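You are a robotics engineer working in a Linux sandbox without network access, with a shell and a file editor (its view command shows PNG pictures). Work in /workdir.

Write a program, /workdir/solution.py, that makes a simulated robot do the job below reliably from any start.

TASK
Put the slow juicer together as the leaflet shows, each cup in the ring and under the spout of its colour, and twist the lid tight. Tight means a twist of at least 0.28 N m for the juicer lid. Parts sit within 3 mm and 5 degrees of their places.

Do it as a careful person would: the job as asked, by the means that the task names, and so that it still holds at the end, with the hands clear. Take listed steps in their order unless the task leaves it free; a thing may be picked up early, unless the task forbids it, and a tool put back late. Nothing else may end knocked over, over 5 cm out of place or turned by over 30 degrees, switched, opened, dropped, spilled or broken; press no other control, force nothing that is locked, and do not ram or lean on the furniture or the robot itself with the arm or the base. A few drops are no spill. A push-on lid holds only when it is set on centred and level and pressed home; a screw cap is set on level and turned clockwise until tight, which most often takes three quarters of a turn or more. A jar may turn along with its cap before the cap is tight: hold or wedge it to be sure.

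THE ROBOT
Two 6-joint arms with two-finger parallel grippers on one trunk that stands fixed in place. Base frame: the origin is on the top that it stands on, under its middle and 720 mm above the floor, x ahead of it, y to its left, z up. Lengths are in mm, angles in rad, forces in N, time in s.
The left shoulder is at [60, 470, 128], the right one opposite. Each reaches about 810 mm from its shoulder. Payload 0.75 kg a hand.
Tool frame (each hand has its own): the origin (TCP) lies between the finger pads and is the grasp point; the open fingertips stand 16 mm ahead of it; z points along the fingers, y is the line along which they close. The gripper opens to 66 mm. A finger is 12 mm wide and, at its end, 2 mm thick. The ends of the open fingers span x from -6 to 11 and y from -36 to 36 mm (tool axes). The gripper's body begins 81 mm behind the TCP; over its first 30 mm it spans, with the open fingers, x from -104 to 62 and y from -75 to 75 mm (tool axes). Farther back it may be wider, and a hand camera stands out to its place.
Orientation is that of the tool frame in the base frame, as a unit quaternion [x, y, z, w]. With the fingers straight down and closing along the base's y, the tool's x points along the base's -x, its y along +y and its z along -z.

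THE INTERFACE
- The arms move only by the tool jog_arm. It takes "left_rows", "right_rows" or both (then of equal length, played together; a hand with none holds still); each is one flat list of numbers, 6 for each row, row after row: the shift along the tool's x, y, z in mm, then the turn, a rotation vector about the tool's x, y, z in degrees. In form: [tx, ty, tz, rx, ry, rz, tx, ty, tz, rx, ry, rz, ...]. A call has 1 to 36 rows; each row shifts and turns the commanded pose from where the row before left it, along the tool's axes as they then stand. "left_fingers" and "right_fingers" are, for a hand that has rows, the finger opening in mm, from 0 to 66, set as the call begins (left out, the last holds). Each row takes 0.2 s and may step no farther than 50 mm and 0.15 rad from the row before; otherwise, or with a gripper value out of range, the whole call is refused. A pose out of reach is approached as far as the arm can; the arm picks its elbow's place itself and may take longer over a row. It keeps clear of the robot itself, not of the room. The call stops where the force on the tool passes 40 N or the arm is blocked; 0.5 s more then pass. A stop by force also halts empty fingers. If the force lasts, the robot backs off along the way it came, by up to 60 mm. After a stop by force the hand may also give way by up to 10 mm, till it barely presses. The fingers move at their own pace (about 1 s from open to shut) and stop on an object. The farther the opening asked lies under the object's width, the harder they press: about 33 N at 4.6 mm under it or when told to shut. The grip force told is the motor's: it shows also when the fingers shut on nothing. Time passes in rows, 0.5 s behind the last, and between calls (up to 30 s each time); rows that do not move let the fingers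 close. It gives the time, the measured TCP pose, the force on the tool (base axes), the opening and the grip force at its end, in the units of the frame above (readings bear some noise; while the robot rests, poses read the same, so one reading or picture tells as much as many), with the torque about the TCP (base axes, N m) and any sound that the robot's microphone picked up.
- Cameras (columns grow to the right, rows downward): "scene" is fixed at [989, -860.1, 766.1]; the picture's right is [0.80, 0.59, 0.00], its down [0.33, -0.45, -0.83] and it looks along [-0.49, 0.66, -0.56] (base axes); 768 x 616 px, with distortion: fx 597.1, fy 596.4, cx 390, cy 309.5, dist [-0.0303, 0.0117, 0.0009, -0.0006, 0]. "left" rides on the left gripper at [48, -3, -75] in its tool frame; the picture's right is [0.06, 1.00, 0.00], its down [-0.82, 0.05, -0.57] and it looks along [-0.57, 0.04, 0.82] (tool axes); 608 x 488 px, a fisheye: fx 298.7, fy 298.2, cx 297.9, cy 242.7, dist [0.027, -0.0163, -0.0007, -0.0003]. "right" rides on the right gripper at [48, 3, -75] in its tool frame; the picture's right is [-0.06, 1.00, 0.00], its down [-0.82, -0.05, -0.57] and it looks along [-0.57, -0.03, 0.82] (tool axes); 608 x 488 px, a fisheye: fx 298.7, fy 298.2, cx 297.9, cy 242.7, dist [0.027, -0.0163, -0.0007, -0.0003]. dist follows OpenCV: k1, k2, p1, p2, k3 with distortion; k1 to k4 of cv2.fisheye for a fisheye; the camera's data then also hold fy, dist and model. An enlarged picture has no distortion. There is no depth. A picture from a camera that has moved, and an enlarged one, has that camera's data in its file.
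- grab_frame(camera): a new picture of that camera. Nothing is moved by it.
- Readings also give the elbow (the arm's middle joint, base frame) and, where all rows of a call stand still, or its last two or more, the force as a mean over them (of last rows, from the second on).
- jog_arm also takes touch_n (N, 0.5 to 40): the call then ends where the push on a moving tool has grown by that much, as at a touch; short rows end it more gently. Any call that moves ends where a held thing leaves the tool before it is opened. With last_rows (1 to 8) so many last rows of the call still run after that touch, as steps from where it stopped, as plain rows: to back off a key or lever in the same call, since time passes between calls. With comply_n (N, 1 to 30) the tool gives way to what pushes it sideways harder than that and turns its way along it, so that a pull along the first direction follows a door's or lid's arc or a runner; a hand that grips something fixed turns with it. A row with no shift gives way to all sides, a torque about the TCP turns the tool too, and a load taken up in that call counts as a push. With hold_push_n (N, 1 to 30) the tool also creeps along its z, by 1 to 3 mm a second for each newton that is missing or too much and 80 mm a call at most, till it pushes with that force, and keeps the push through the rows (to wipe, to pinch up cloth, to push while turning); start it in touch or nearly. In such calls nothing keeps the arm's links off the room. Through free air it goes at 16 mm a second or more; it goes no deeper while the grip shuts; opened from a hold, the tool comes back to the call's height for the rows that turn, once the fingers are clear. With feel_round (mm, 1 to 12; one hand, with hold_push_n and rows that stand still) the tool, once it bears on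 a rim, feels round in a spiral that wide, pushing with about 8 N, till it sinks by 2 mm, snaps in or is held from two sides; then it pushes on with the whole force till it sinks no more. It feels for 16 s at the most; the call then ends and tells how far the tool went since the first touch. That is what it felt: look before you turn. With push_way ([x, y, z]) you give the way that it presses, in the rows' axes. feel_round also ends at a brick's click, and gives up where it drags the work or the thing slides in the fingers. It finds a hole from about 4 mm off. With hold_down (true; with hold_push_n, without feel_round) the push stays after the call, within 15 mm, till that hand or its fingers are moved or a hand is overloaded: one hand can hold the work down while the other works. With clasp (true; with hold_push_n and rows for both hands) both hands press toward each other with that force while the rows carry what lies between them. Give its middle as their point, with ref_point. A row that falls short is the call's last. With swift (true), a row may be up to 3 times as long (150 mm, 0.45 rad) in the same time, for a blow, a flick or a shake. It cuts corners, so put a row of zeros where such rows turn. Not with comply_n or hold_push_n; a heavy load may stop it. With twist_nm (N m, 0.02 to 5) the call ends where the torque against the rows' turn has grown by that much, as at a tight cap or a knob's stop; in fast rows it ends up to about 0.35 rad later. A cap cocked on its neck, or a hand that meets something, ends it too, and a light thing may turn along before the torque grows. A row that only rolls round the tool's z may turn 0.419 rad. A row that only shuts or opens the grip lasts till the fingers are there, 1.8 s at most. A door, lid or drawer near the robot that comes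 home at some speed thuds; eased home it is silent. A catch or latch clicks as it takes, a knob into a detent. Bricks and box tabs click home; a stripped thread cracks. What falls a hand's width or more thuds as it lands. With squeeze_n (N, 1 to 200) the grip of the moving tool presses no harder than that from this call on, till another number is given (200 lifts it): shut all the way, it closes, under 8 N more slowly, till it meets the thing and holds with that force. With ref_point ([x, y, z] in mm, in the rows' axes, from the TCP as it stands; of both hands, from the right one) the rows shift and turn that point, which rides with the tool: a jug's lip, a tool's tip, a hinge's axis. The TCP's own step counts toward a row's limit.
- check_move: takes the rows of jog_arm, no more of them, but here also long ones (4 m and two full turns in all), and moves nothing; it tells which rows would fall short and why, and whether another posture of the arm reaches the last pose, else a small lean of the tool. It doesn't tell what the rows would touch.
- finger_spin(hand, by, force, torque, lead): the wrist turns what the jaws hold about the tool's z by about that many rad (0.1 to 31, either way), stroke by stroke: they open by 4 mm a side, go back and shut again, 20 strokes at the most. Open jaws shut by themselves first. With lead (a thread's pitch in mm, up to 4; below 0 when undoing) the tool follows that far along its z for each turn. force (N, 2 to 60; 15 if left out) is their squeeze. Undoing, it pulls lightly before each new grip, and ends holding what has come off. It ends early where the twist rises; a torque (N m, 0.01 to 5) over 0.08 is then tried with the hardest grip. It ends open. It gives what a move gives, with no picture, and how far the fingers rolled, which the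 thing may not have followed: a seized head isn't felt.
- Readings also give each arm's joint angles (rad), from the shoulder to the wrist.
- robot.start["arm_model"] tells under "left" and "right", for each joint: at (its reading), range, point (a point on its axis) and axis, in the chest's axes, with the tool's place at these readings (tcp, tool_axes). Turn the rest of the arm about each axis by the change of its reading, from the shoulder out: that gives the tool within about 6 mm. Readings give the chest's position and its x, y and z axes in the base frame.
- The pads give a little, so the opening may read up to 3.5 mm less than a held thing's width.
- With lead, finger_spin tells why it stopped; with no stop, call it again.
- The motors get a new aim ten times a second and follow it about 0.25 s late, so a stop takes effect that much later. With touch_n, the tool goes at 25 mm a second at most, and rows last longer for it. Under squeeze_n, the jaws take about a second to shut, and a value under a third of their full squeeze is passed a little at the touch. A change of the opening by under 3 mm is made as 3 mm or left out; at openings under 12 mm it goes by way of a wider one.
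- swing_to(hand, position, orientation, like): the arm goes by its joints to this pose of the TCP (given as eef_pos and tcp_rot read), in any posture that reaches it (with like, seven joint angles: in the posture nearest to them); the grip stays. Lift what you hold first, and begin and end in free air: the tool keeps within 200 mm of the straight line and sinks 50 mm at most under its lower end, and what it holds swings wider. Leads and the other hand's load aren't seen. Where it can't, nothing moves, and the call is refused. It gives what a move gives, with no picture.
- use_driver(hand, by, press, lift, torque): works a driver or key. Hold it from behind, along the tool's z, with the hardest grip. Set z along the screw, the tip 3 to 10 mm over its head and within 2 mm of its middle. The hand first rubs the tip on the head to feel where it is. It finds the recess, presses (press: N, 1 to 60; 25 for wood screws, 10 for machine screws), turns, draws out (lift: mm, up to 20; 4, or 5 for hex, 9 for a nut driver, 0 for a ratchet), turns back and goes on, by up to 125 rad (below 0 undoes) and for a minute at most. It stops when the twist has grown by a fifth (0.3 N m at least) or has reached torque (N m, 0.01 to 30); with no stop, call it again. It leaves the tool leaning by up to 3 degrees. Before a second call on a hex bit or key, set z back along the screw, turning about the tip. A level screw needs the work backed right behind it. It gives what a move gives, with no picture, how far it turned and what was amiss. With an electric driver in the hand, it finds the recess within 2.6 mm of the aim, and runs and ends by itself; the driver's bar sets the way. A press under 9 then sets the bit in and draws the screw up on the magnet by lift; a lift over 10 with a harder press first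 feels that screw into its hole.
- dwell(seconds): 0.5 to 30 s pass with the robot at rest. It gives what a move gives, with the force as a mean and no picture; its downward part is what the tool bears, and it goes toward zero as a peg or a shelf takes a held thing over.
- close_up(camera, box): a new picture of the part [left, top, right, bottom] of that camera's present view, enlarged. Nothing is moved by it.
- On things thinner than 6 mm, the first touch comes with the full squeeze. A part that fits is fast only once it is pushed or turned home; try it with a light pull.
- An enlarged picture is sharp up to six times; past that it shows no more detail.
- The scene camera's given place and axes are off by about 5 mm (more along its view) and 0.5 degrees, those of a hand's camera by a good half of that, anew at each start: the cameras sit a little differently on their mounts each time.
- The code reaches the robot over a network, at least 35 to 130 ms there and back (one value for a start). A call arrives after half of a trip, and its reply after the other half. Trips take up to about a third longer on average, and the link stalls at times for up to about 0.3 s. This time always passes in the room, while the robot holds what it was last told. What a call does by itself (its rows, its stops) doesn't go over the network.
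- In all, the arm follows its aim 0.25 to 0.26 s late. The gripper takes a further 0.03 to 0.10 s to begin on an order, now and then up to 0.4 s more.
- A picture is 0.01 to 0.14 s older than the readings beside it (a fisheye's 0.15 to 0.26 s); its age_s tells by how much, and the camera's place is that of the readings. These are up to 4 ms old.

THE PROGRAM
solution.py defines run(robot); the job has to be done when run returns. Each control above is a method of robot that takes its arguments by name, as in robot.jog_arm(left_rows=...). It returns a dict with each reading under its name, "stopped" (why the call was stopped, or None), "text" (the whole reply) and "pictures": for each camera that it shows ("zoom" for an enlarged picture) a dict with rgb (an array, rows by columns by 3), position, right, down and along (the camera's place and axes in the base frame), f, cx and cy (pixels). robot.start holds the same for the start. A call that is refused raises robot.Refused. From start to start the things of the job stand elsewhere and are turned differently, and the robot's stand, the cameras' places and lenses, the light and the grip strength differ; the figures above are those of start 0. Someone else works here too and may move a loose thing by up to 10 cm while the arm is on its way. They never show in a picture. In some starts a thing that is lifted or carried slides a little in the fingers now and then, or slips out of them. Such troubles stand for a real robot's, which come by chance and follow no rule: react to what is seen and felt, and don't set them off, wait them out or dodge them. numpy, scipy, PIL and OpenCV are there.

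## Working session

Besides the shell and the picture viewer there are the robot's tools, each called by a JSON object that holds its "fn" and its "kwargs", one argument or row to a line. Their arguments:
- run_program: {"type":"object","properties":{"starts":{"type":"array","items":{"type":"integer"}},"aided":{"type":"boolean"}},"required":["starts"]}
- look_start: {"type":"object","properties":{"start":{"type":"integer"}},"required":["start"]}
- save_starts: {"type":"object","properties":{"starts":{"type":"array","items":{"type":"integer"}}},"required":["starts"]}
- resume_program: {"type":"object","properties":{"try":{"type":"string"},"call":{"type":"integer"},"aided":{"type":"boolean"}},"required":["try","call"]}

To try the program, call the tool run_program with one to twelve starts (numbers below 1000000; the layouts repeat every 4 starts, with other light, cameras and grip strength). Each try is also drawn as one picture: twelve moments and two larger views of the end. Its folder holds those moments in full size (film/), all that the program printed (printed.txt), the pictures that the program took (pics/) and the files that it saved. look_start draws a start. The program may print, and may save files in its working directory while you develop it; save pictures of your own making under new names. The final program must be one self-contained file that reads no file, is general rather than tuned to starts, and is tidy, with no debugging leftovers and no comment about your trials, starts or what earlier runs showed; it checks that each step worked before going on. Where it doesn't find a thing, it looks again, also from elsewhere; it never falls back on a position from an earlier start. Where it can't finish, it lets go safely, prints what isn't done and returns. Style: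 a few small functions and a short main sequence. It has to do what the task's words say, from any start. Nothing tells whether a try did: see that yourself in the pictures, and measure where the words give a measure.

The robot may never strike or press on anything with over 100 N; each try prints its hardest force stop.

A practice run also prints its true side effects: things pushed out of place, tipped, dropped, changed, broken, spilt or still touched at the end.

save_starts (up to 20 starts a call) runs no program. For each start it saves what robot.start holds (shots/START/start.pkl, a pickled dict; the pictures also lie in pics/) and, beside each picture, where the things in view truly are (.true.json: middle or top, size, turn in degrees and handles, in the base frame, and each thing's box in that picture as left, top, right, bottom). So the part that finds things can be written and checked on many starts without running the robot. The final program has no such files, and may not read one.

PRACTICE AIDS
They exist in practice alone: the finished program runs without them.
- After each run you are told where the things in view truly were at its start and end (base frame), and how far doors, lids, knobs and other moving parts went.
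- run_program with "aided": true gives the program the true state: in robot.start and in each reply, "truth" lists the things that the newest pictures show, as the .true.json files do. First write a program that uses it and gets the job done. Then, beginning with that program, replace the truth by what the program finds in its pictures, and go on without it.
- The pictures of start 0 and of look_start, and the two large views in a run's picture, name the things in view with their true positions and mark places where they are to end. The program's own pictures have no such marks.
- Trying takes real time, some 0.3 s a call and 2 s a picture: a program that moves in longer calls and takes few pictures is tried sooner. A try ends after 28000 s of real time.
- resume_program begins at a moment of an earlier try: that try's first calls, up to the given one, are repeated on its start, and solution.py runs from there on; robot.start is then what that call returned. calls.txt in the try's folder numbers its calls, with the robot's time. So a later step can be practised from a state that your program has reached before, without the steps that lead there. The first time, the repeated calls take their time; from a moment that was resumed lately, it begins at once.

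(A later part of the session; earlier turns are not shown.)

```bash
cd /workdir; cat dev/p6_arm.py dev/p7_world.py
```

```text
# ---------------------------------------------------------------- arms

PAD = np.array([3.0, 0.0, 4.0])                                 # middle of the pads, in the tool frame
PLAY = np.array([0.004, 0.012, 0.008, 0.001, 0.001, 0.001])     # how far friction holds each joint back


class Trouble(Exception):
    """A step did not work out."""


def tool_pose(point, azimuth, tilt):
    """Pads at a point and closing level; the fingers lean from straight down towards `azimuth`."""
    return pose(point, azimuth * UP) @ pose(turn=(0, np.pi - tilt, 0)) @ pose(-PAD)


def raised(T, height):
    return pose(height * UP) @ T


def distance(a, b):
    """How far apart two poses are; a degree counts as 5 mm."""
    return max(norm(b[:3, 3] - a[:3, 3]), norm(rotvec(inv(a) @ b)) / DEG * 5)


def eased(count):
    share = np.arange(1, count + 1) / count
    return 0.4 * share + 0.3 * (1 - np.cos(np.pi * share))


def straight(a, b, pace):
    """Poses from a to b, about `pace` mm apart."""
    turn, shift = rotvec(b @ inv(a)), b[:3, 3] - a[:3, 3]
    return [about(a[:3, 3], s * turn, s * shift) @ a for s in eased(int(distance(a, b) / pace) + 1)]


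class Arm:
    """One arm.  `aim` is the commanded pose, `read` the pose that the motors tell, and `tool` the
    true pose as far as the pictures have shown it.  `sag` is the joints' lag in free air."""

    def __init__(self, robot, side):
        self.robot, self.side = robot, side
        model = robot.start["arm_model"][side]
        shoulder, elbow, wrist = np.array(model["point"])[[1, 3, 5]]
        self.shoulder = shoulder + robot.start["chest position"]
        self.upper, self.fore = norm(elbow - shoulder), norm(wrist - elbow)
        self.hand = norm(model["tcp"] - wrist)
        ahead = (elbow - shoulder)[:2] @ unit((wrist - shoulder)[:2])
        self.crook = np.arctan2(ahead, (elbow - shoulder)[2]) - model["at"][1]
        self.limits = np.delete(model["range"], 2, axis=0)
        self.grasp, self.held, self.in_hand = None, None, None
        self.slack, self.sag = np.zeros(6), np.zeros(6)
        self.matrix, self.pull, self.rest = np.eye(18), np.zeros(18), np.eye(4)
        self.take(robot.start)
        self.aim, self.seen = self.read.copy(), np.eye(4)
        self.mount = self.camera = inv(self.read) @ View(robot.start["pictures"][side]).T

    def take(self, reply):
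        self.width, self.angles = reply[self.side + "_width"], list(reply[self.side + "_joint angles"])
        self.force = np.array(reply[self.side + "_contact_force"])  #DBG
        self.torque = np.array(reply[self.side + "_ft_torque"])
        turn = Rotation.from_quat(reply[self.side + "_tcp_rot"]).as_rotvec()
        self.stand_at(pose(reply[self.side + "_eef_pos"], turn))

    def stand_at(self, read):
        self.read, self.tool = read, read @ self.error(read)
        if self.held:
            self.held.T = self.tool @ self.in_hand

    def flaws(self, T):
        """How the tool would be off at T by a usual error of each joint, its base and its mount."""
        q = self.joints(T)
        moved = [self.forward(q + turn) for turn in np.diag([0.02, 0.02, 0.02, 0.03, 0.03, 0.05])]
        moved += [motion(numbers) @ T for numbers in np.diag([6, 6, 3, 0.3, 0.3, 0.3])]
        moved += [T @ motion(numbers) for numbers in np.diag([2, 2, 2, 1, 1, 1])]
        return np.column_stack([twist(inv(self.forward(q)) @ other) for other in moved])

    def error(self, T):
        """Where the tool is expected to be, seen from the pose T that the motors tell."""
        return motion(self.flaws(T) @ np.linalg.solve(self.matrix, self.pull)) @ self.rest

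    def learn(self, tool):
        """Take in the true pose of the tool, as pictures have shown it."""
        weight = min(distance(self.seen, self.read) / 150, 1) / np.array([2, 2, 2, 0.5, 0.5, 0.5]) ** 2
        flaws, error = self.flaws(self.read), inv(self.read) @ tool
        self.matrix = self.matrix + flaws.T * weight @ flaws
        self.pull = self.pull + flaws.T * weight @ twist(error)
        self.rest = self.rest @ inv(self.error(self.read)) @ error
        self.tool, self.seen = tool, self.read

    @property
    def doubt(self):
        """By how many mm `tool` may be off: it grows with the way gone since the last look."""
        return min(0.5 + 0.025 * distance(self.seen, self.read), 6)

    def forward(self, q):
        waist = Rotation.from_rotvec(q[0] * UP)
        fore = waist * Rotation.from_rotvec((0, q[1] + q[2], 0))
        hand = fore * Rotation.from_euler("ZYZ", q[3:])
        upper = waist * Rotation.from_rotvec((0, q[1] + self.crook, 0))
        reach = upper.apply(self.upper * UP) + fore.apply(self.fore * UP) + hand.apply(self.hand * UP)
        return pose(self.shoulder + reach, hand.as_rotvec())

    def wrist(self, T):
        return T[:3, 3] - self.hand * T[:3, 2] - self.shoulder

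    def joints(self, T):
        """Joint angles for a tool pose; the wrist always bends the same way, so it never flips."""
        wrist = self.wrist(T)
        span = min(norm(wrist), self.upper + self.fore - 0.01)
        rise, bend = (np.arccos(np.clip((a * a + span * span - b * b) / (2 * a * span), -1, 1))
                      for a, b in ((self.upper, self.fore), (self.fore, self.upper)))
        line = np.arctan2(norm(wrist[:2]), wrist[2])
        R = Rotation.from_euler("ZY", (heading(wrist), line + bend)).as_matrix().T @ T[:3, :3]
        return np.array([heading(wrist), line - rise - self.crook, rise + bend + self.crook,
                         heading(R[:, 2]), lean(R), np.arctan2(R[2, 1], -R[2, 0])])

    def strain(self, T):
        """How awkward a tool pose is: 0 if easy, 1 or more at the edge of the reach."""
        q = self.joints(T)
        stretch = (norm(self.wrist(T)) - self.upper - self.fore + 70) / 45
        margin = np.minimum(q - self.limits[:, 0], self.limits[:, 1] - q).min()
        return max(0, stretch) ** 2 + max(0, 1.6 - margin / 0.3) ** 2 + max(0, 2 - q[4] / 0.25) ** 2

    def reaches(self, T):
        q = self.joints(T)
        return (norm(self.wrist(T)) < self.upper + self.fore - 2
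                and (q > self.limits[:, 0]).all() and (q < self.limits[:, 1]).all())

    def slack_after(self, aims):
        """On which side of its play (-1 to 1) each joint is driven after these commanded poses."""
        slack = self.slack
        for turn in np.diff([self.joints(T) for T in [self.aim, *aims]], axis=0):
            slack = np.clip(slack + turn / PLAY, -1, 1)
        return slack

    def lag(self):
        """How far the joints trail their command, apart from their play."""
        return self.joints(self.aim) - self.joints(self.read) - self.slack * PLAY

    def eased_aim(self, push):
        """The commanded joints, taken back till they lie no more than `push` mm beyond an obstacle."""
        load = self.lag() - self.sag
        beyond = distance(self.read, self.forward(self.joints(self.read) + load))
        return self.joints(self.aim) - load * (1 - push / max(beyond, push))

    def play(self, aims, fingers=None, may_stop=False, **options):
        """Run through commanded poses; returns why the arm stopped early, if it may."""
        if not all(map(self.reaches, aims)):
            raise Trouble(f"a place is out of the {self.side} arm's reach")
        if fingers is not None:
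            options[self.side + "_fingers"] = float(fingers)
        aims = [T for a, b in zip([self.aim, *aims], aims)
                for T in (straight(a, b, 28) if distance(a, b) > 40 else [b])]
        for first in range(0, len(aims), 36):
            poses = [self.aim, *aims[first:first + 36]]
            rows = np.ravel([twist(inv(a) @ b) for a, b in zip(poses, poses[1:])])
            reply = self.robot.jog_arm(**{self.side + "_rows": rows.round(4).tolist()}, **options)
            self.take(reply)
            self.slack = self.slack_after(poses) * (not reply["stopped"])
            self.aim = self.read.copy() if reply["stopped"] else poses[-1]
            if reply["stopped"] and not may_stop:
                raise Trouble(reply["stopped"])
            if reply["stopped"]:
                return reply["stopped"]
        return None

    def reset_aim(self):
        """In free air: command a pose outright, since stops and contacts shift the commanded one."""
        self.aim = raised(self.read, 8)
        self.take(self.robot.swing_to(
            hand=self.side, position=self.aim[:3, 3].tolist(), like=self.angles,
            orientation=Rotation.from_matrix(self.aim[:3, :3]).as_quat().tolist()))
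        self.sag = self.lag()

    def relax(self):
        """Take all push off what the hand bears on."""
        self.play(straight(self.aim, self.forward(self.joints(self.read) + self.sag), 4))
        self.slack = np.zeros(6)

    def shut(self):
        self.play([self.aim] * 2, 0)

    def open(self, width):
        self.held = None
        self.play([self.aim] * 2, width)
        self.sag = self.lag()

    def sweep(self, a, b, pace):
        """Poses from a to b with all joints turning evenly."""
        first = self.joints(a)
        turn = self.joints(b) - first
        coarse = [self.forward(first + s * turn) for s in np.linspace(0, 1, 9)]
        count = 8 * max(distance(p, q) for p, q in zip(coarse, coarse[1:])) / pace
        return [self.forward(first + s * turn) for s in eased(int(count) + 1)]

    def follow(self, path, **options):
        """Run through true poses of the tool, aiming off for the known errors, sag and friction."""
        q = self.joints(self.read)
        lag, slack, aims = self.eased_aim(4) - q - self.slack * PLAY, self.slack, []
        errors = [self.error(self.read), self.error(path[-1])]
        for share, T in zip(np.arange(1, len(path) + 1) / len(path), path):
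            before = q
            q = self.joints(T @ inv(errors[0] @ motion(share * twist(inv(errors[0]) @ errors[1]))))
            slack = np.clip(slack + (q - before) / 0.002, -1, 1)
            aims.append(self.forward(q + lag + slack * PLAY))
        if not all(map(self.reaches, path)):
            raise Trouble(f"a place is out of the {self.side} arm's reach")
        stopped = self.play(aims, **options)
        self.sag = self.lag()
        return stopped

    def miss(self, T, goal, leeway):
        """By how many leeways a tool pose is off, where it matters: at the held part or the pads."""
        point = apply(self.in_hand, self.held.shape.fit_height * UP) if self.held else PAD
        return np.r_[apply(T, point) - apply(goal, point), rotvec(T @ inv(goal)) / DEG] / leeway

    def steer(self, goal, leeway, pace=4):
        """One short move towards a true pose.  The big joints jerk, above all when they turn back,
        so each is left alone if the others can do the job within the leeway."""
        q, error = self.joints(self.read), self.error(goal)

        def miss(turn):
            return self.miss(self.forward(q + turn) @ error, goal, leeway)

        slopes = np.column_stack([miss(turn) - miss(0) for turn in np.eye(6) * 1e-4]) / 1e-4
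        options = []
        for big in product((0, 1), repeat=3):
            used, turn = np.r_[big, 1, 1, 1], np.zeros(6)
            for _ in range(2):
                turn -= np.linalg.solve((slopes * used).T @ (slopes * used) + 400 * np.eye(6),
                                        (slopes * used).T @ miss(turn))
            cross = used * (np.sign(turn) - self.slack) * PLAY
            jerk = norm(slopes.T) * (0.0015 * used + 0.2 * abs(cross))
            options.append((norm(miss(turn)) ** 2 + norm(jerk) ** 2, turn, cross))
        _, turn, cross = min(options, key=lambda option: option[0])
        start, count = self.eased_aim(14), int(distance(self.tool, goal) / pace) + 1
        self.play([self.forward(start + cross + share * turn) for share in np.arange(1, count + 1) / count])
        note("      steer", turn * 1e3, cross[:3] * 1e3, self.miss(self.tool, goal, 1), self.force)  #DBG

    def is_at(self, goal, leeway):
        miss = self.miss(self.tool, goal, leeway)
        return max(norm(miss[:2]), abs(miss[2]), norm(miss[3:]) / 2) < 1

    def go(self, goal, leeway, pace=6):
        """Go straight to a true pose and steer till the tool is there, within the leeway."""
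        if distance(self.tool, goal) > 20:
            self.follow(straight(self.tool, goal, pace))
        for _ in range(5):
            if not self.is_at(goal, leeway):
                self.steer(goal, leeway)


# ---------------------------------------------------------------- keeping track of the room

WORK_AREA = ((230, 730), (-640, 640))
GOOD = 0.6                                                      # a match that bears a fit out


def outline(body):
    """Points that enclose a part."""
    rings = [ring(r, z) for r, top in body.shape.bulk for z in (0, top)]
    return apply(body.T, np.concatenate([*rings, body.shape.points[::6]]))


def hand_points(width):
    """Points all over a gripper (tool frame)."""
    return np.concatenate([((block[:, None] + block) / 2)[np.triu_indices(len(block))][::3]
                           for block in gripper_blocks(width)] + gripper_blocks(width))


def leaflet_gap(points):
    """How far the points are from the leaflet and its stand, which lean in front of the trunk."""
    x, y, z = np.transpose(points)
    return np.maximum(abs(y) - 240, np.maximum(z - 270, (x + 0.7 * z - 300) / 1.2))


def best(matches, axis=None):
    """The best of the matches, leaving out what was not in sight."""
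    return np.fmax.reduce(matches, axis=axis)


class World:
    """The arms, the parts and the scene camera, in one frame that the pictures keep true.

    Where a camera is to be named, an arm stands for its hand's camera and None for the scene's."""

    def __init__(self, robot):
        self.robot, self.parts, self.stack = robot, {}, []
        self.arms = [Arm(robot, side) for side in ("left", "right")]
        self.lenses = {arm: View(robot.start["pictures"][arm.side]) for arm in self.arms}
        self.scene = self.lenses[None] = View(robot.start["pictures"]["scene"])

    def other(self, arm):
        return self.arms[arm is self.arms[0]]

    def view(self, arm, points=None):
        """A new picture: all that a camera sees, or the points enlarged."""
        name, lens = arm.side if arm else "scene", self.lenses[arm]
        if points is None:
            view = View(self.robot.grab_frame(camera=name)["pictures"][name])
        else:
            lens.T = arm.tool @ arm.camera if arm else lens.T
            pixels = lens.project(points)
            low, high = pixels.min(0), pixels.max(0)
            spare = 15 * lens.focal[0] / norm(points.mean(0) - lens.T[:3, 3])
            half = lens.size * np.clip((((high - low) / 2 + spare) / lens.size).max(), 1 / 12, 0.499)
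            middle = np.clip((low + high) / 2, half, lens.size - half)
            corners = [int(value) for value in (*(middle - half), *(middle + half))]
            view = View(self.robot.close_up(camera=name, box=corners)["pictures"]["zoom"])
        if arm:
            arm.stand_at(view.T @ inv(arm.mount))
        view.T = arm.tool @ arm.camera if arm else lens.T
        return view

    def gripper(self, arm):
        shape = Shape()
        for corners in gripper_blocks(arm.width):
            shape.block(corners)
        return Body(shape, arm.tool)

    def besides(self, *bodies):
        return [part for part in self.parts.values() if part not in bodies]

    def hiding(self, *bodies):
        """Everything that may hide the bodies."""
        return self.besides(*bodies) + [self.gripper(arm) for arm in self.arms]

    def calibrate(self, arm):
        """Learn where the hand's camera sits, from the open fingers in its picture."""
        view = self.view(arm)
        fingers = Body(finger_edges(arm.width), arm.tool)
        free = Freedom([view], view.T[:3, 3], 3.5, 0.2)
        match = fit([view], [fingers], [], [free], 14, 2)[0, 0]
        note("mount", arm.side, match, free.moved * free.spread)  #DBG
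        if match > GOOD:
            arm.camera = inv(fingers.T) @ view.T

    def look(self, views, bodies, loose=(), key=()):
        """Fit the hands' poses to the views (a dict by camera), and with them those of the `loose`
        groups: (members, pivot, mm, degrees).  Tells whether the first body (or most of the `key`
        ones) was borne out; if not, nothing is changed."""
        hands = {arm: self.gripper(arm) for arm in self.arms}
        others, pictures = self.besides(*bodies) + list(hands.values()), list(views.values())
        riders = {arm: [views[arm], hands[arm], *filter(None, [arm.held])] for arm in views if arm}
        before = {thing: thing.T for thing in [*pictures, *bodies, *others]}
        for wide in (1, 2):
            rides = [Freedom(members, apply(arm.tool, -40 * UP), wide * arm.doubt, wide * arm.doubt / 3)
                     for arm, members in riders.items()]
            for ride in rides:
                if ride.spread[0] > 1.2:
                    fit(pictures, bodies, others, [ride], min(7 * ride.spread[0], 60), 2 * wide - 1)
            if wide > 1 and loose:
                members, pivot, shift, turn = loose[0]
                fit(pictures, bodies, others, [Freedom(members, pivot, 4 * shift, 4 * turn)], 35, 3)
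            freedoms = [Freedom(*group) for group in loose]
            match = fit(pictures, bodies, others, rides + freedoms, 7)
            clear = [m > GOOD for m in best(match, 0)[:max(len(key), 1)] if not np.isnan(m)]
            good = 2 * sum(clear) > len(clear) and not (best(match, 1) < GOOD - 0.1).any()
            show(self, views, bodies, others, match, rides, freedoms, good)  #DBG
            if good:
                for arm in riders:
                    arm.learn(hands[arm].T)
                    arm.in_hand = inv(arm.tool) @ arm.held.T if arm.held else None
                return True
            for thing, T in before.items():
                thing.T = T
        return False

    def take_bearings(self, arm):
        """Learn where a hand is from all the parts that its camera sees."""
        view, parts = self.view(arm), self.besides(self.other(arm).held)
        parts.sort(key=lambda part: -len(visible_edges(view, part, self.hiding())[0]))
        return self.look({arm: view}, parts, key=parts)

    def confirm(self, name, T, arm=None):
        """Fit a part near an upright pose in an enlarged picture; returns match, body and view."""
        body = Body(SHAPES[name], T, name)
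        view, others = self.view(arm, outline(body)), self.hiding(self.parts.get(name))
        free = Freedom([body], T[:3, 3], (5, 5, 6), (0, 0, 3 * body.shape.handed))
        match = np.nan_to_num(fit([view], [body], others, [free], 12)[0, 0])
        former = self.parts.get(name, body).T
        body.T = max(both_ways(body.T), key=lambda T: colour_score(view, Body(body.shape, T), others)
                     + 0.2 * T[:3, 0] @ former[:3, 0])
        wrong_colour = colour_score(view, body, others) < -0.1 and not body.shape.handed
        show(self, {arm: view}, [body], others, np.array([[match]]), [], [], not wrong_colour)  #DBG
        return 0 if wrong_colour else match, body, view

    def search_for(self, name, view, arm=None):
        """The part and its enlarged picture, from the best place in a view that bears it out."""
        found = (GOOD - 0.05, None, None)
        for T in candidates(view, name, WORK_AREA, floor(name), 6):
            gaps = [norm((T - other.T)[:2, 3]) - other.shape.radius
                    for other in self.besides(self.parts.get(name))]
            if min([leaflet_gap(T[:3, 3]), *gaps]) > SHAPES[name].radius - 25:
                found = max(found, self.confirm(name, T, arm), key=lambda option: option[0])
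            if found[0] > GOOD + 0.08:
                break
        return found[1:]

    def survey(self):
        """Find the parts; their known sizes and heights then set the scene camera right."""
        whole, views = self.view(None), []
        for name in SHAPES:
            part, view = self.search_for(name, whole)
            if part:
                self.parts[name] = part
                views.append(view)
        parts = list(self.parts.values())
        if len(parts) < 3:
            raise Trouble("the parts were not found")
        rise = np.median([floor(part.name) - part.T[2, 3] for part in parts])
        for thing in [self.scene, *views, *parts]:
            thing.T = raised(thing.T, rise)
        for part in parts:
            part.T = grounded(part, self.scene)
        freedoms = [Freedom([part], part.T[:3, 3], (3, 3, 0), (0, 0, part.shape.handed)) for part in parts]
        freedoms.append(Freedom([self.scene, *views], self.scene.T[:3, 3], 5, 0.5))
        fit(views, parts, self.hiding(*parts), freedoms, 2)

    def find(self, name):
        """Look for a part all over the table: from the scene camera, then from each hand."""
        for arm in self.arms:
            if not arm.held:
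                self.park(arm)
        part, view = self.search_for(name, self.view(None))
        for offset in ((0, 0, 0), (60, 0, 90), (-20, -150, 60)):
            for arm in self.arms:
                if not part and not arm.held:
                    self.park(arm, offset)
                    self.take_bearings(arm)
                    part, view = self.search_for(name, self.view(arm), arm)
        if not part:
            raise Trouble(f"the {name} was not found")
        self.parts.setdefault(name, part).T = grounded(part, view)

    def review(self, name):
        """See that a standing part is still where it was; if not, find it again."""
        part = self.parts.get(name)
        if not (part and is_on_table(part) and self.confirm(name, part.T)[0] > GOOD):
            self.find(name)

    def clearance(self, points, ignore=()):
        """The least gap between the points and the table, the parts and the leaflet's stand."""
        gaps = [points[:, 2] - BOARD_Z, leaflet_gap(points)]
        for part in self.besides(*ignore):
            p = apply(inv(part.T), points)
            gaps += [np.maximum(norm(p[:, :2]) - r, p[:, 2] - top) for r, top in part.shape.bulk]
        return np.min(gaps)

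    def travel(self, arm, goal):
        """Take a hand to a pose, rising first as far as it has to to pass over everything."""
        points, routes = hand_points(arm.width), []
        if arm.held:
            points = np.r_[points, apply(inv(arm.tool), outline(arm.held))]
        if norm(rotvec(inv(arm.aim) @ arm.read)) > 3 * DEG:
            arm.reset_aim()
        if distance(arm.tool, goal) < 25:
            return
        low, high = sorted([arm.tool[2, 3], goal[2, 3]])
        for level in np.arange(low, high + 200, 20):
            a, b = (raised(T, max(0, level - T[2, 3])) for T in (arm.tool, goal))
            if arm.strain(a) < 9 and arm.strain(b) < 2.5 or not routes:
                gap = min(self.clearance(apply(T, points), [arm.held]) for T in [a, *arm.sweep(a, b, 30)])
                routes.append((min(gap, 28), -level, a, b))
                if gap >= 28:
                    break
        gap, _, a, b = max(routes, key=lambda route: route[:2])
        note("travel", arm.side, "gap", gap, "up", a[2, 3] - arm.tool[2, 3], b[2, 3] - goal[2, 3], "q", arm.joints(goal), arm.strain(goal))  #DBG
        if gap < 0:
            raise Trouble(f"the {arm.side} hand has no clear way")
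        pace, near = 18 if arm.held else 28, arm.forward(0.25 * arm.joints(a) + 0.75 * arm.joints(b))
        arm.follow(straight(arm.tool, a, pace) + arm.sweep(a, near, pace))
        arm.follow(arm.sweep(arm.tool, b, pace) + straight(b, goal, pace))
        note("  arrived", arm.miss(arm.tool, goal, 1))  #DBG

    def park(self, arm, offset=(0, 0, 0)):
        """Put a hand out of the way, looking at the table; the offset's y counts outwards."""
        shift = np.array([250, 0, 200]) + np.multiply(offset, [1, np.sign(arm.shoulder[1]), 1])
        self.travel(arm, tool_pose(arm.shoulder + shift, heading(shift), 10 * DEG))


def is_on_table(part):
    return part.T[2, 3] < 3 * BOARD_Z


def floor(name):
    return 0 if name == "motor" else BOARD_Z


def grounded(part, view):
    """The part's pose, moved along the view's ray till it stands on its floor."""
    ray = part.T[:3, 3] - view.T[:3, 3]
    return pose(ray * (floor(part.name) - part.T[2, 3]) / ray[2]) @ part.T
```

```bash
cd /workdir; cat dev/p1_geo.py dev/p2_shape.py dev/p3_parts.py 
```

```text
"""Assemble the slow juicer: cups, drum, strainer, auger, lid (twisted tight), pusher.

Lengths are in mm.  A pose is a 4 x 4 matrix; a part's origin is the middle of its foot, z up.
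The arms' readings are too rough for the fits, so every grasp and placement is steered by
fitting edge models of the parts to enlarged pictures of the scene camera and the hand cameras.
"""
from dataclasses import dataclass, replace
from itertools import product

import cv2
import numpy as np
from scipy.spatial import ConvexHull
from scipy.spatial.transform import Rotation

UP = np.array([0.0, 0.0, 1.0])
DEG = np.pi / 180


# ---------------------------------------------------------------- poses

def pose(p=(0, 0, 0), turn=(0, 0, 0)):
    T = np.eye(4)
    T[:3, :3] = Rotation.from_rotvec(turn).as_matrix()
    T[:3, 3] = p
    return T


def about(point, turn, shift=(0, 0, 0)):
    """The motion that turns about a point and then shifts."""
    return pose(np.add(point, shift), turn) @ pose(-np.asarray(point, float))


def apply(T, points):
    return np.asarray(points, float) @ T[:3, :3].T + T[:3, 3]


def inv(T):
    return np.linalg.inv(T)


def norm(v):
    return np.linalg.norm(v, axis=-1)


def unit(v):
    return v / np.maximum(norm(v)[..., None], 1e-9)


def rotvec(T):
    return Rotation.from_matrix(T[:3, :3]).as_rotvec()


def twist(T):
    """A small motion as six numbers: mm and degrees."""
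    return np.r_[T[:3, 3], rotvec(T) / DEG]


def motion(numbers):
    return pose(numbers[:3], numbers[3:] * DEG)


def heading(v):
    return np.arctan2(v[1], v[0])


def wrap(angle):
    return (angle + np.pi) % (2 * np.pi) - np.pi


def lean(T):
    return np.arccos(np.clip(T[2, 2], -1, 1))


# ---------------------------------------------------------------- shapes

class Shape:
    """Edges to look for (points, tangents, cone sides) and the solids that hide edges.

    `bulk` lists the (radius, height) of cylinders that enclose it, the widest first.  A shape is
    `handed` if its turn about z matters; `orange` and `grey` are spots of those colours, and `veil`
    is what hides or pales colours.  The edge that has to fit into the part below lies at `fit_height`."""

    def __init__(self, *bulk, handed=False, fit_height=0):
        self.bulk, self.handed, self.fit_height = bulk, handed, fit_height
        self.radius, self.height = (bulk[0][0], bulk[-1][1]) if bulk else (0, 0)
        self.points, self.tangents = np.zeros((0, 3)), np.zeros((0, 3))
        self.sides, self.cones, self.hulls = [], [], []
        self.orange, self.grey, self.veil = np.zeros((0, 3)), np.zeros((0, 3)), self

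    def path(self, corners, spacing=3.0):
        corners = np.asarray(corners, float)
        run = np.r_[0, np.cumsum(norm(np.diff(corners, axis=0)))]
        count = max(int(run[-1] / spacing), 1)
        at = (np.arange(count) + 0.5) * run[-1] / count
        leg = np.searchsorted(run, at) - 1
        along = unit(corners[leg + 1] - corners[leg])
        self.points = np.r_[self.points, corners[leg] + along * (at - run[leg])[:, None]]
        self.tangents = np.r_[self.tangents, along]
        return self

    def circles(self, *circles, x=0.0, span=(0, 360)):
        for r, z in circles:
            self.path(ring(r, z, x, 200, span), np.clip(r / 8, 1.5, 4))
        return self

    def walls(self, *profile):
        """Turned surfaces whose outline is an edge."""
        self.sides += [(*a, *b) for a, b in zip(profile, profile[1:])]
        return self

    def solid(self, *profile):
        """Turned surfaces that can't be seen through."""
        self.cones += [(*a, *b) for a, b in zip(profile, profile[1:])]
        return self

    def block(self, corners):
        self.hulls.append(ConvexHull(corners).equations)
        return self

    def edges(self, eye):
        """Edge points and their tangents, as seen from a point in the shape's frame."""
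        points, tangents = [self.points], [self.tangents]
        for r0, z0, r1, z1 in self.sides:
            cos = (r0 + (r1 - r0) / (z1 - z0) * (eye[2] - z0)) / max(norm(eye[:2]), 1e-6)
            if abs(cos) >= 1:
                continue
            count = max(int(abs(z1 - z0) / 2.5), 1)
            share = (np.arange(count)[:, None] + 0.5) / count
            for a in heading(eye) + np.array([1, -1]) * np.arccos(cos):
                low = np.array([r0 * np.cos(a), r0 * np.sin(a), z0])
                high = np.array([r1 * np.cos(a), r1 * np.sin(a), z1])
                points.append(low + share * (high - low))
                tangents.append(np.tile(unit(high - low), (count, 1)))
        return np.concatenate(points), np.concatenate(tangents)

    def hides(self, points, eye):
        """Which of the points lie behind the shape's solids (all in the shape's frame)."""
        far = norm(eye - points)
        ray = unit(eye - points)
        hidden = np.zeros(len(points), bool)
        with np.errstate(divide="ignore", invalid="ignore"):
            for r0, z0, r1, z1 in self.cones:
                if z0 == z1:
                    t = (z0 - points[:, 2]) / ray[:, 2]
                    r = norm(points[:, :2] + t[:, None] * ray[:, :2])
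                    hidden |= (t > 1) & (t < far) & ((r - r0) * (r - r1) < 0)
                    continue
                slope = (r1 - r0) / (z1 - z0)
                r, grow = r0 + slope * (points[:, 2] - z0), slope * ray[:, 2]
                a = (ray[:, :2] ** 2).sum(1) - grow ** 2
                b = (ray[:, :2] * points[:, :2]).sum(1) - r * grow
                root = np.sqrt(b * b - a * ((points[:, :2] ** 2).sum(1) - r * r))
                for t in ((-b - root) / a, (-b + root) / a):
                    z = points[:, 2] + t * ray[:, 2]
                    hidden |= (t > 1) & (t < far) & ((z - z0) * (z - z1) < 0)
            for faces in self.hulls:
                rate = ray @ faces[:, :3].T + 1e-12
                t = -(points @ faces[:, :3].T + faces[:, 3]) / rate
                enter = np.where(rate < 0, t, 1).max(1)
                leave = np.where(rate > 0, t, np.inf).min(1)
                hidden |= np.maximum(enter, 1) < np.minimum(leave, far)
        return hidden


class Body:
    """A shape at the pose T; `home` is where it last stood on the table."""

    def __init__(self, shape, T=None, name=""):
        self.shape, self.T, self.home, self.name = shape, T, T, name


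def box(x, y, z):
    return np.array([(a, b, c) for a in x for b in y for c in z], float)


def ring(r, z, x=0.0, count=24, span=(0, 360)):
    a = np.linspace(*span, count) * DEG
    return np.c_[x + r * np.cos(a), r * np.sin(a), z + 0 * a]


RING_X = 108.0          # the orange ring and spout lie along -x, the grey ones along +x
BOARD_Z = 8.0


def cup_shape(colour):
    shape = (Shape((29, 95)).circles((24.6, 0), (29, 95), (26.9, 95)).walls((25.6, 1), (29, 95))
             .solid((0, 0), (24.6, 0), (25.5, 1), (28.9, 95)))
    setattr(shape, colour, np.r_[ring(26.5, 25), ring(27.5, 50), ring(28.5, 75), ring(26, 85)])
    return shape


def drum_shape():
    shape = (Shape((62, 85), handed=True)
             .circles((60.5, 0), (61.9, 85), (58.9, 85), (14.8, 14), (10.4, 14), (16.2, 4.4))
             .walls((61.9, 3), (61.9, 85)).solid((16, 4), (16, 11), (14.6, 14), (10.4, 14)))
    for way in (1, -1):
        shape.block(box((62 * way, 103 * way), (-9.6, 9.6), (4, 18)))
        shape.path(box([103 * way], (-7.4, 7.4), (6.2, 15.8))[[0, 1, 3, 2, 0]], 2)
        for _, y, z in box([0], (-9.8, 9.8), (4, 18)):
            shape.path(box((62 * way, 103 * way), [y], [z]), 2)
    shape.grey = box(range(68, 100, 5), (-4, 4), [19])
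    shape.orange, shape.veil = shape.grey * [-1, 1, 1], Shape().solid((62, 0), (62, 85))
    return shape


def strainer_shape():
    return (Shape((58, 75), fit_height=66)
            .circles((58, 75), (51, 75), (58, 66), (51, 66), (29.6, 0), (30, 8)).walls((30.5, 9), (52.3, 66))
            .solid((17, 0), (29.6, 0), (30, 8), (52.2, 66), (58, 66), (58, 75), (51, 75), (51, 66)))


def auger_shape():
    return (Shape((41, 63), (9, 85)).circles((8.8, 84.3), (9, 63), (36.3, 59.9), (21, 0))
            .walls((9, 63), (9, 84)).walls((21, 0), (36.3, 59.9))
            .solid((0, 0), (21, 0), (36.3, 59.9), (9, 63), (9, 84.5), (0, 84.5)))


def lid_shape():
    return (Shape((66.5, 31), (25, 85))
            .circles((66.4, 0.2), (66.4, 12.2), (24.5, 84.9), (20.6, 84.9), (24.5, 30.2))
            .walls((24.5, 31), (24.5, 84)).walls((66.4, 0.5), (66.4, 12))
            .solid((66.3, 0.2), (66.3, 12.2)))


def pusher_shape():
    return (Shape((27, 58), (16, 84)).circles((19.4, 0.7), (27, 53.6), (26.8, 57.6), (15.5, 83.3), (15.9, 73.1))
            .walls((19.6, 2), (19.6, 53)).walls((11, 60), (11, 72)).walls((16, 74), (16, 82))
            .solid((0, 0), (19.4, 0.7), (19.5, 53.6), (27, 53.6), (26.8, 57.6), (11, 58), (11, 73.1),
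                   (15.9, 73.1), (15.5, 83.3), (0, 83.3)))


def motor_shape():
    shape = (Shape((69, 134), (8, 173), handed=True).circles((66.1, 11.2), (68.5, 111.8), (67.8, 124.1))
             .walls((66.2, 12), (68.4, 111)).walls((6.8, 126), (6.8, 168))
             .solid((66, 11.2), (68.3, 111.8), (67.7, 124), (0, 124)))
    for span in ((11.5, 168.5), (191.5, 348.5)):
        shape.circles((63.35, 133.7), (67.75, 133.7), span=span)
    for x in (-RING_X, RING_X):
        shape.circles((31.1, 17.1), (27.5, 17.1), x=x)
    corner = ring(50, 11.3, 92, 7, (0, 90)) + [0, 19, 0]
    half = np.r_[corner, corner[::-1] * [-1, 1, 1]]
    shape.path(np.r_[half, half * [-1, -1, 1], half[:1]], 5)
    shape.orange, shape.grey = ring(29.3, 17, -RING_X), ring(29.3, 17, RING_X)
    return shape


def finger_edges(width):
    """The fingers' outline as their own camera sees it (tool frame)."""
    shape, y = Shape(), width / 2
    for side in ([1, 1, 1], [1, -1, 1]):
        shape.path(np.array([(9.1, y - 0.25, 16), (-0.5, y - 0.25, 16), (-19.4, y + 4.8, -40)]) * side, 1.2)
        shape.path(np.array([(9.1, y + 1.4, 16), (17.2, y + 16.7, -22)]) * side, 1.2)
    return shape


def gripper_blocks(width):
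    """Corners of convex blocks that make up a gripper (tool frame); the fingers come first."""
    y = width / 2
    finger = np.r_[box((-2, 10), (y, y + 2), [16]), box((-15, 18), (y + 2, y + 18), [-22]),
                   box((-26, 24), (y + 4, y + 38), [-48]), box((-30, 28), (y + 4, y + 42), [-81])]
    return [finger, finger * [1, -1, 1], box((-30, 35), (-75, 75), (-111, -81)),
            box((-104, -30), (-25, 25), (-125, -81)), box((35, 62), (-20, 20), (-111, -90)),
            box((-35, 35), (-40, 40), (-230, -111))]


SHAPES = {"motor": motor_shape(), "strainer": strainer_shape(), "lid": lid_shape(),
          "drum": drum_shape(), "juice cup": cup_shape("orange"), "pulp cup": cup_shape("grey"),
          "pusher": pusher_shape(), "auger": auger_shape()}
```

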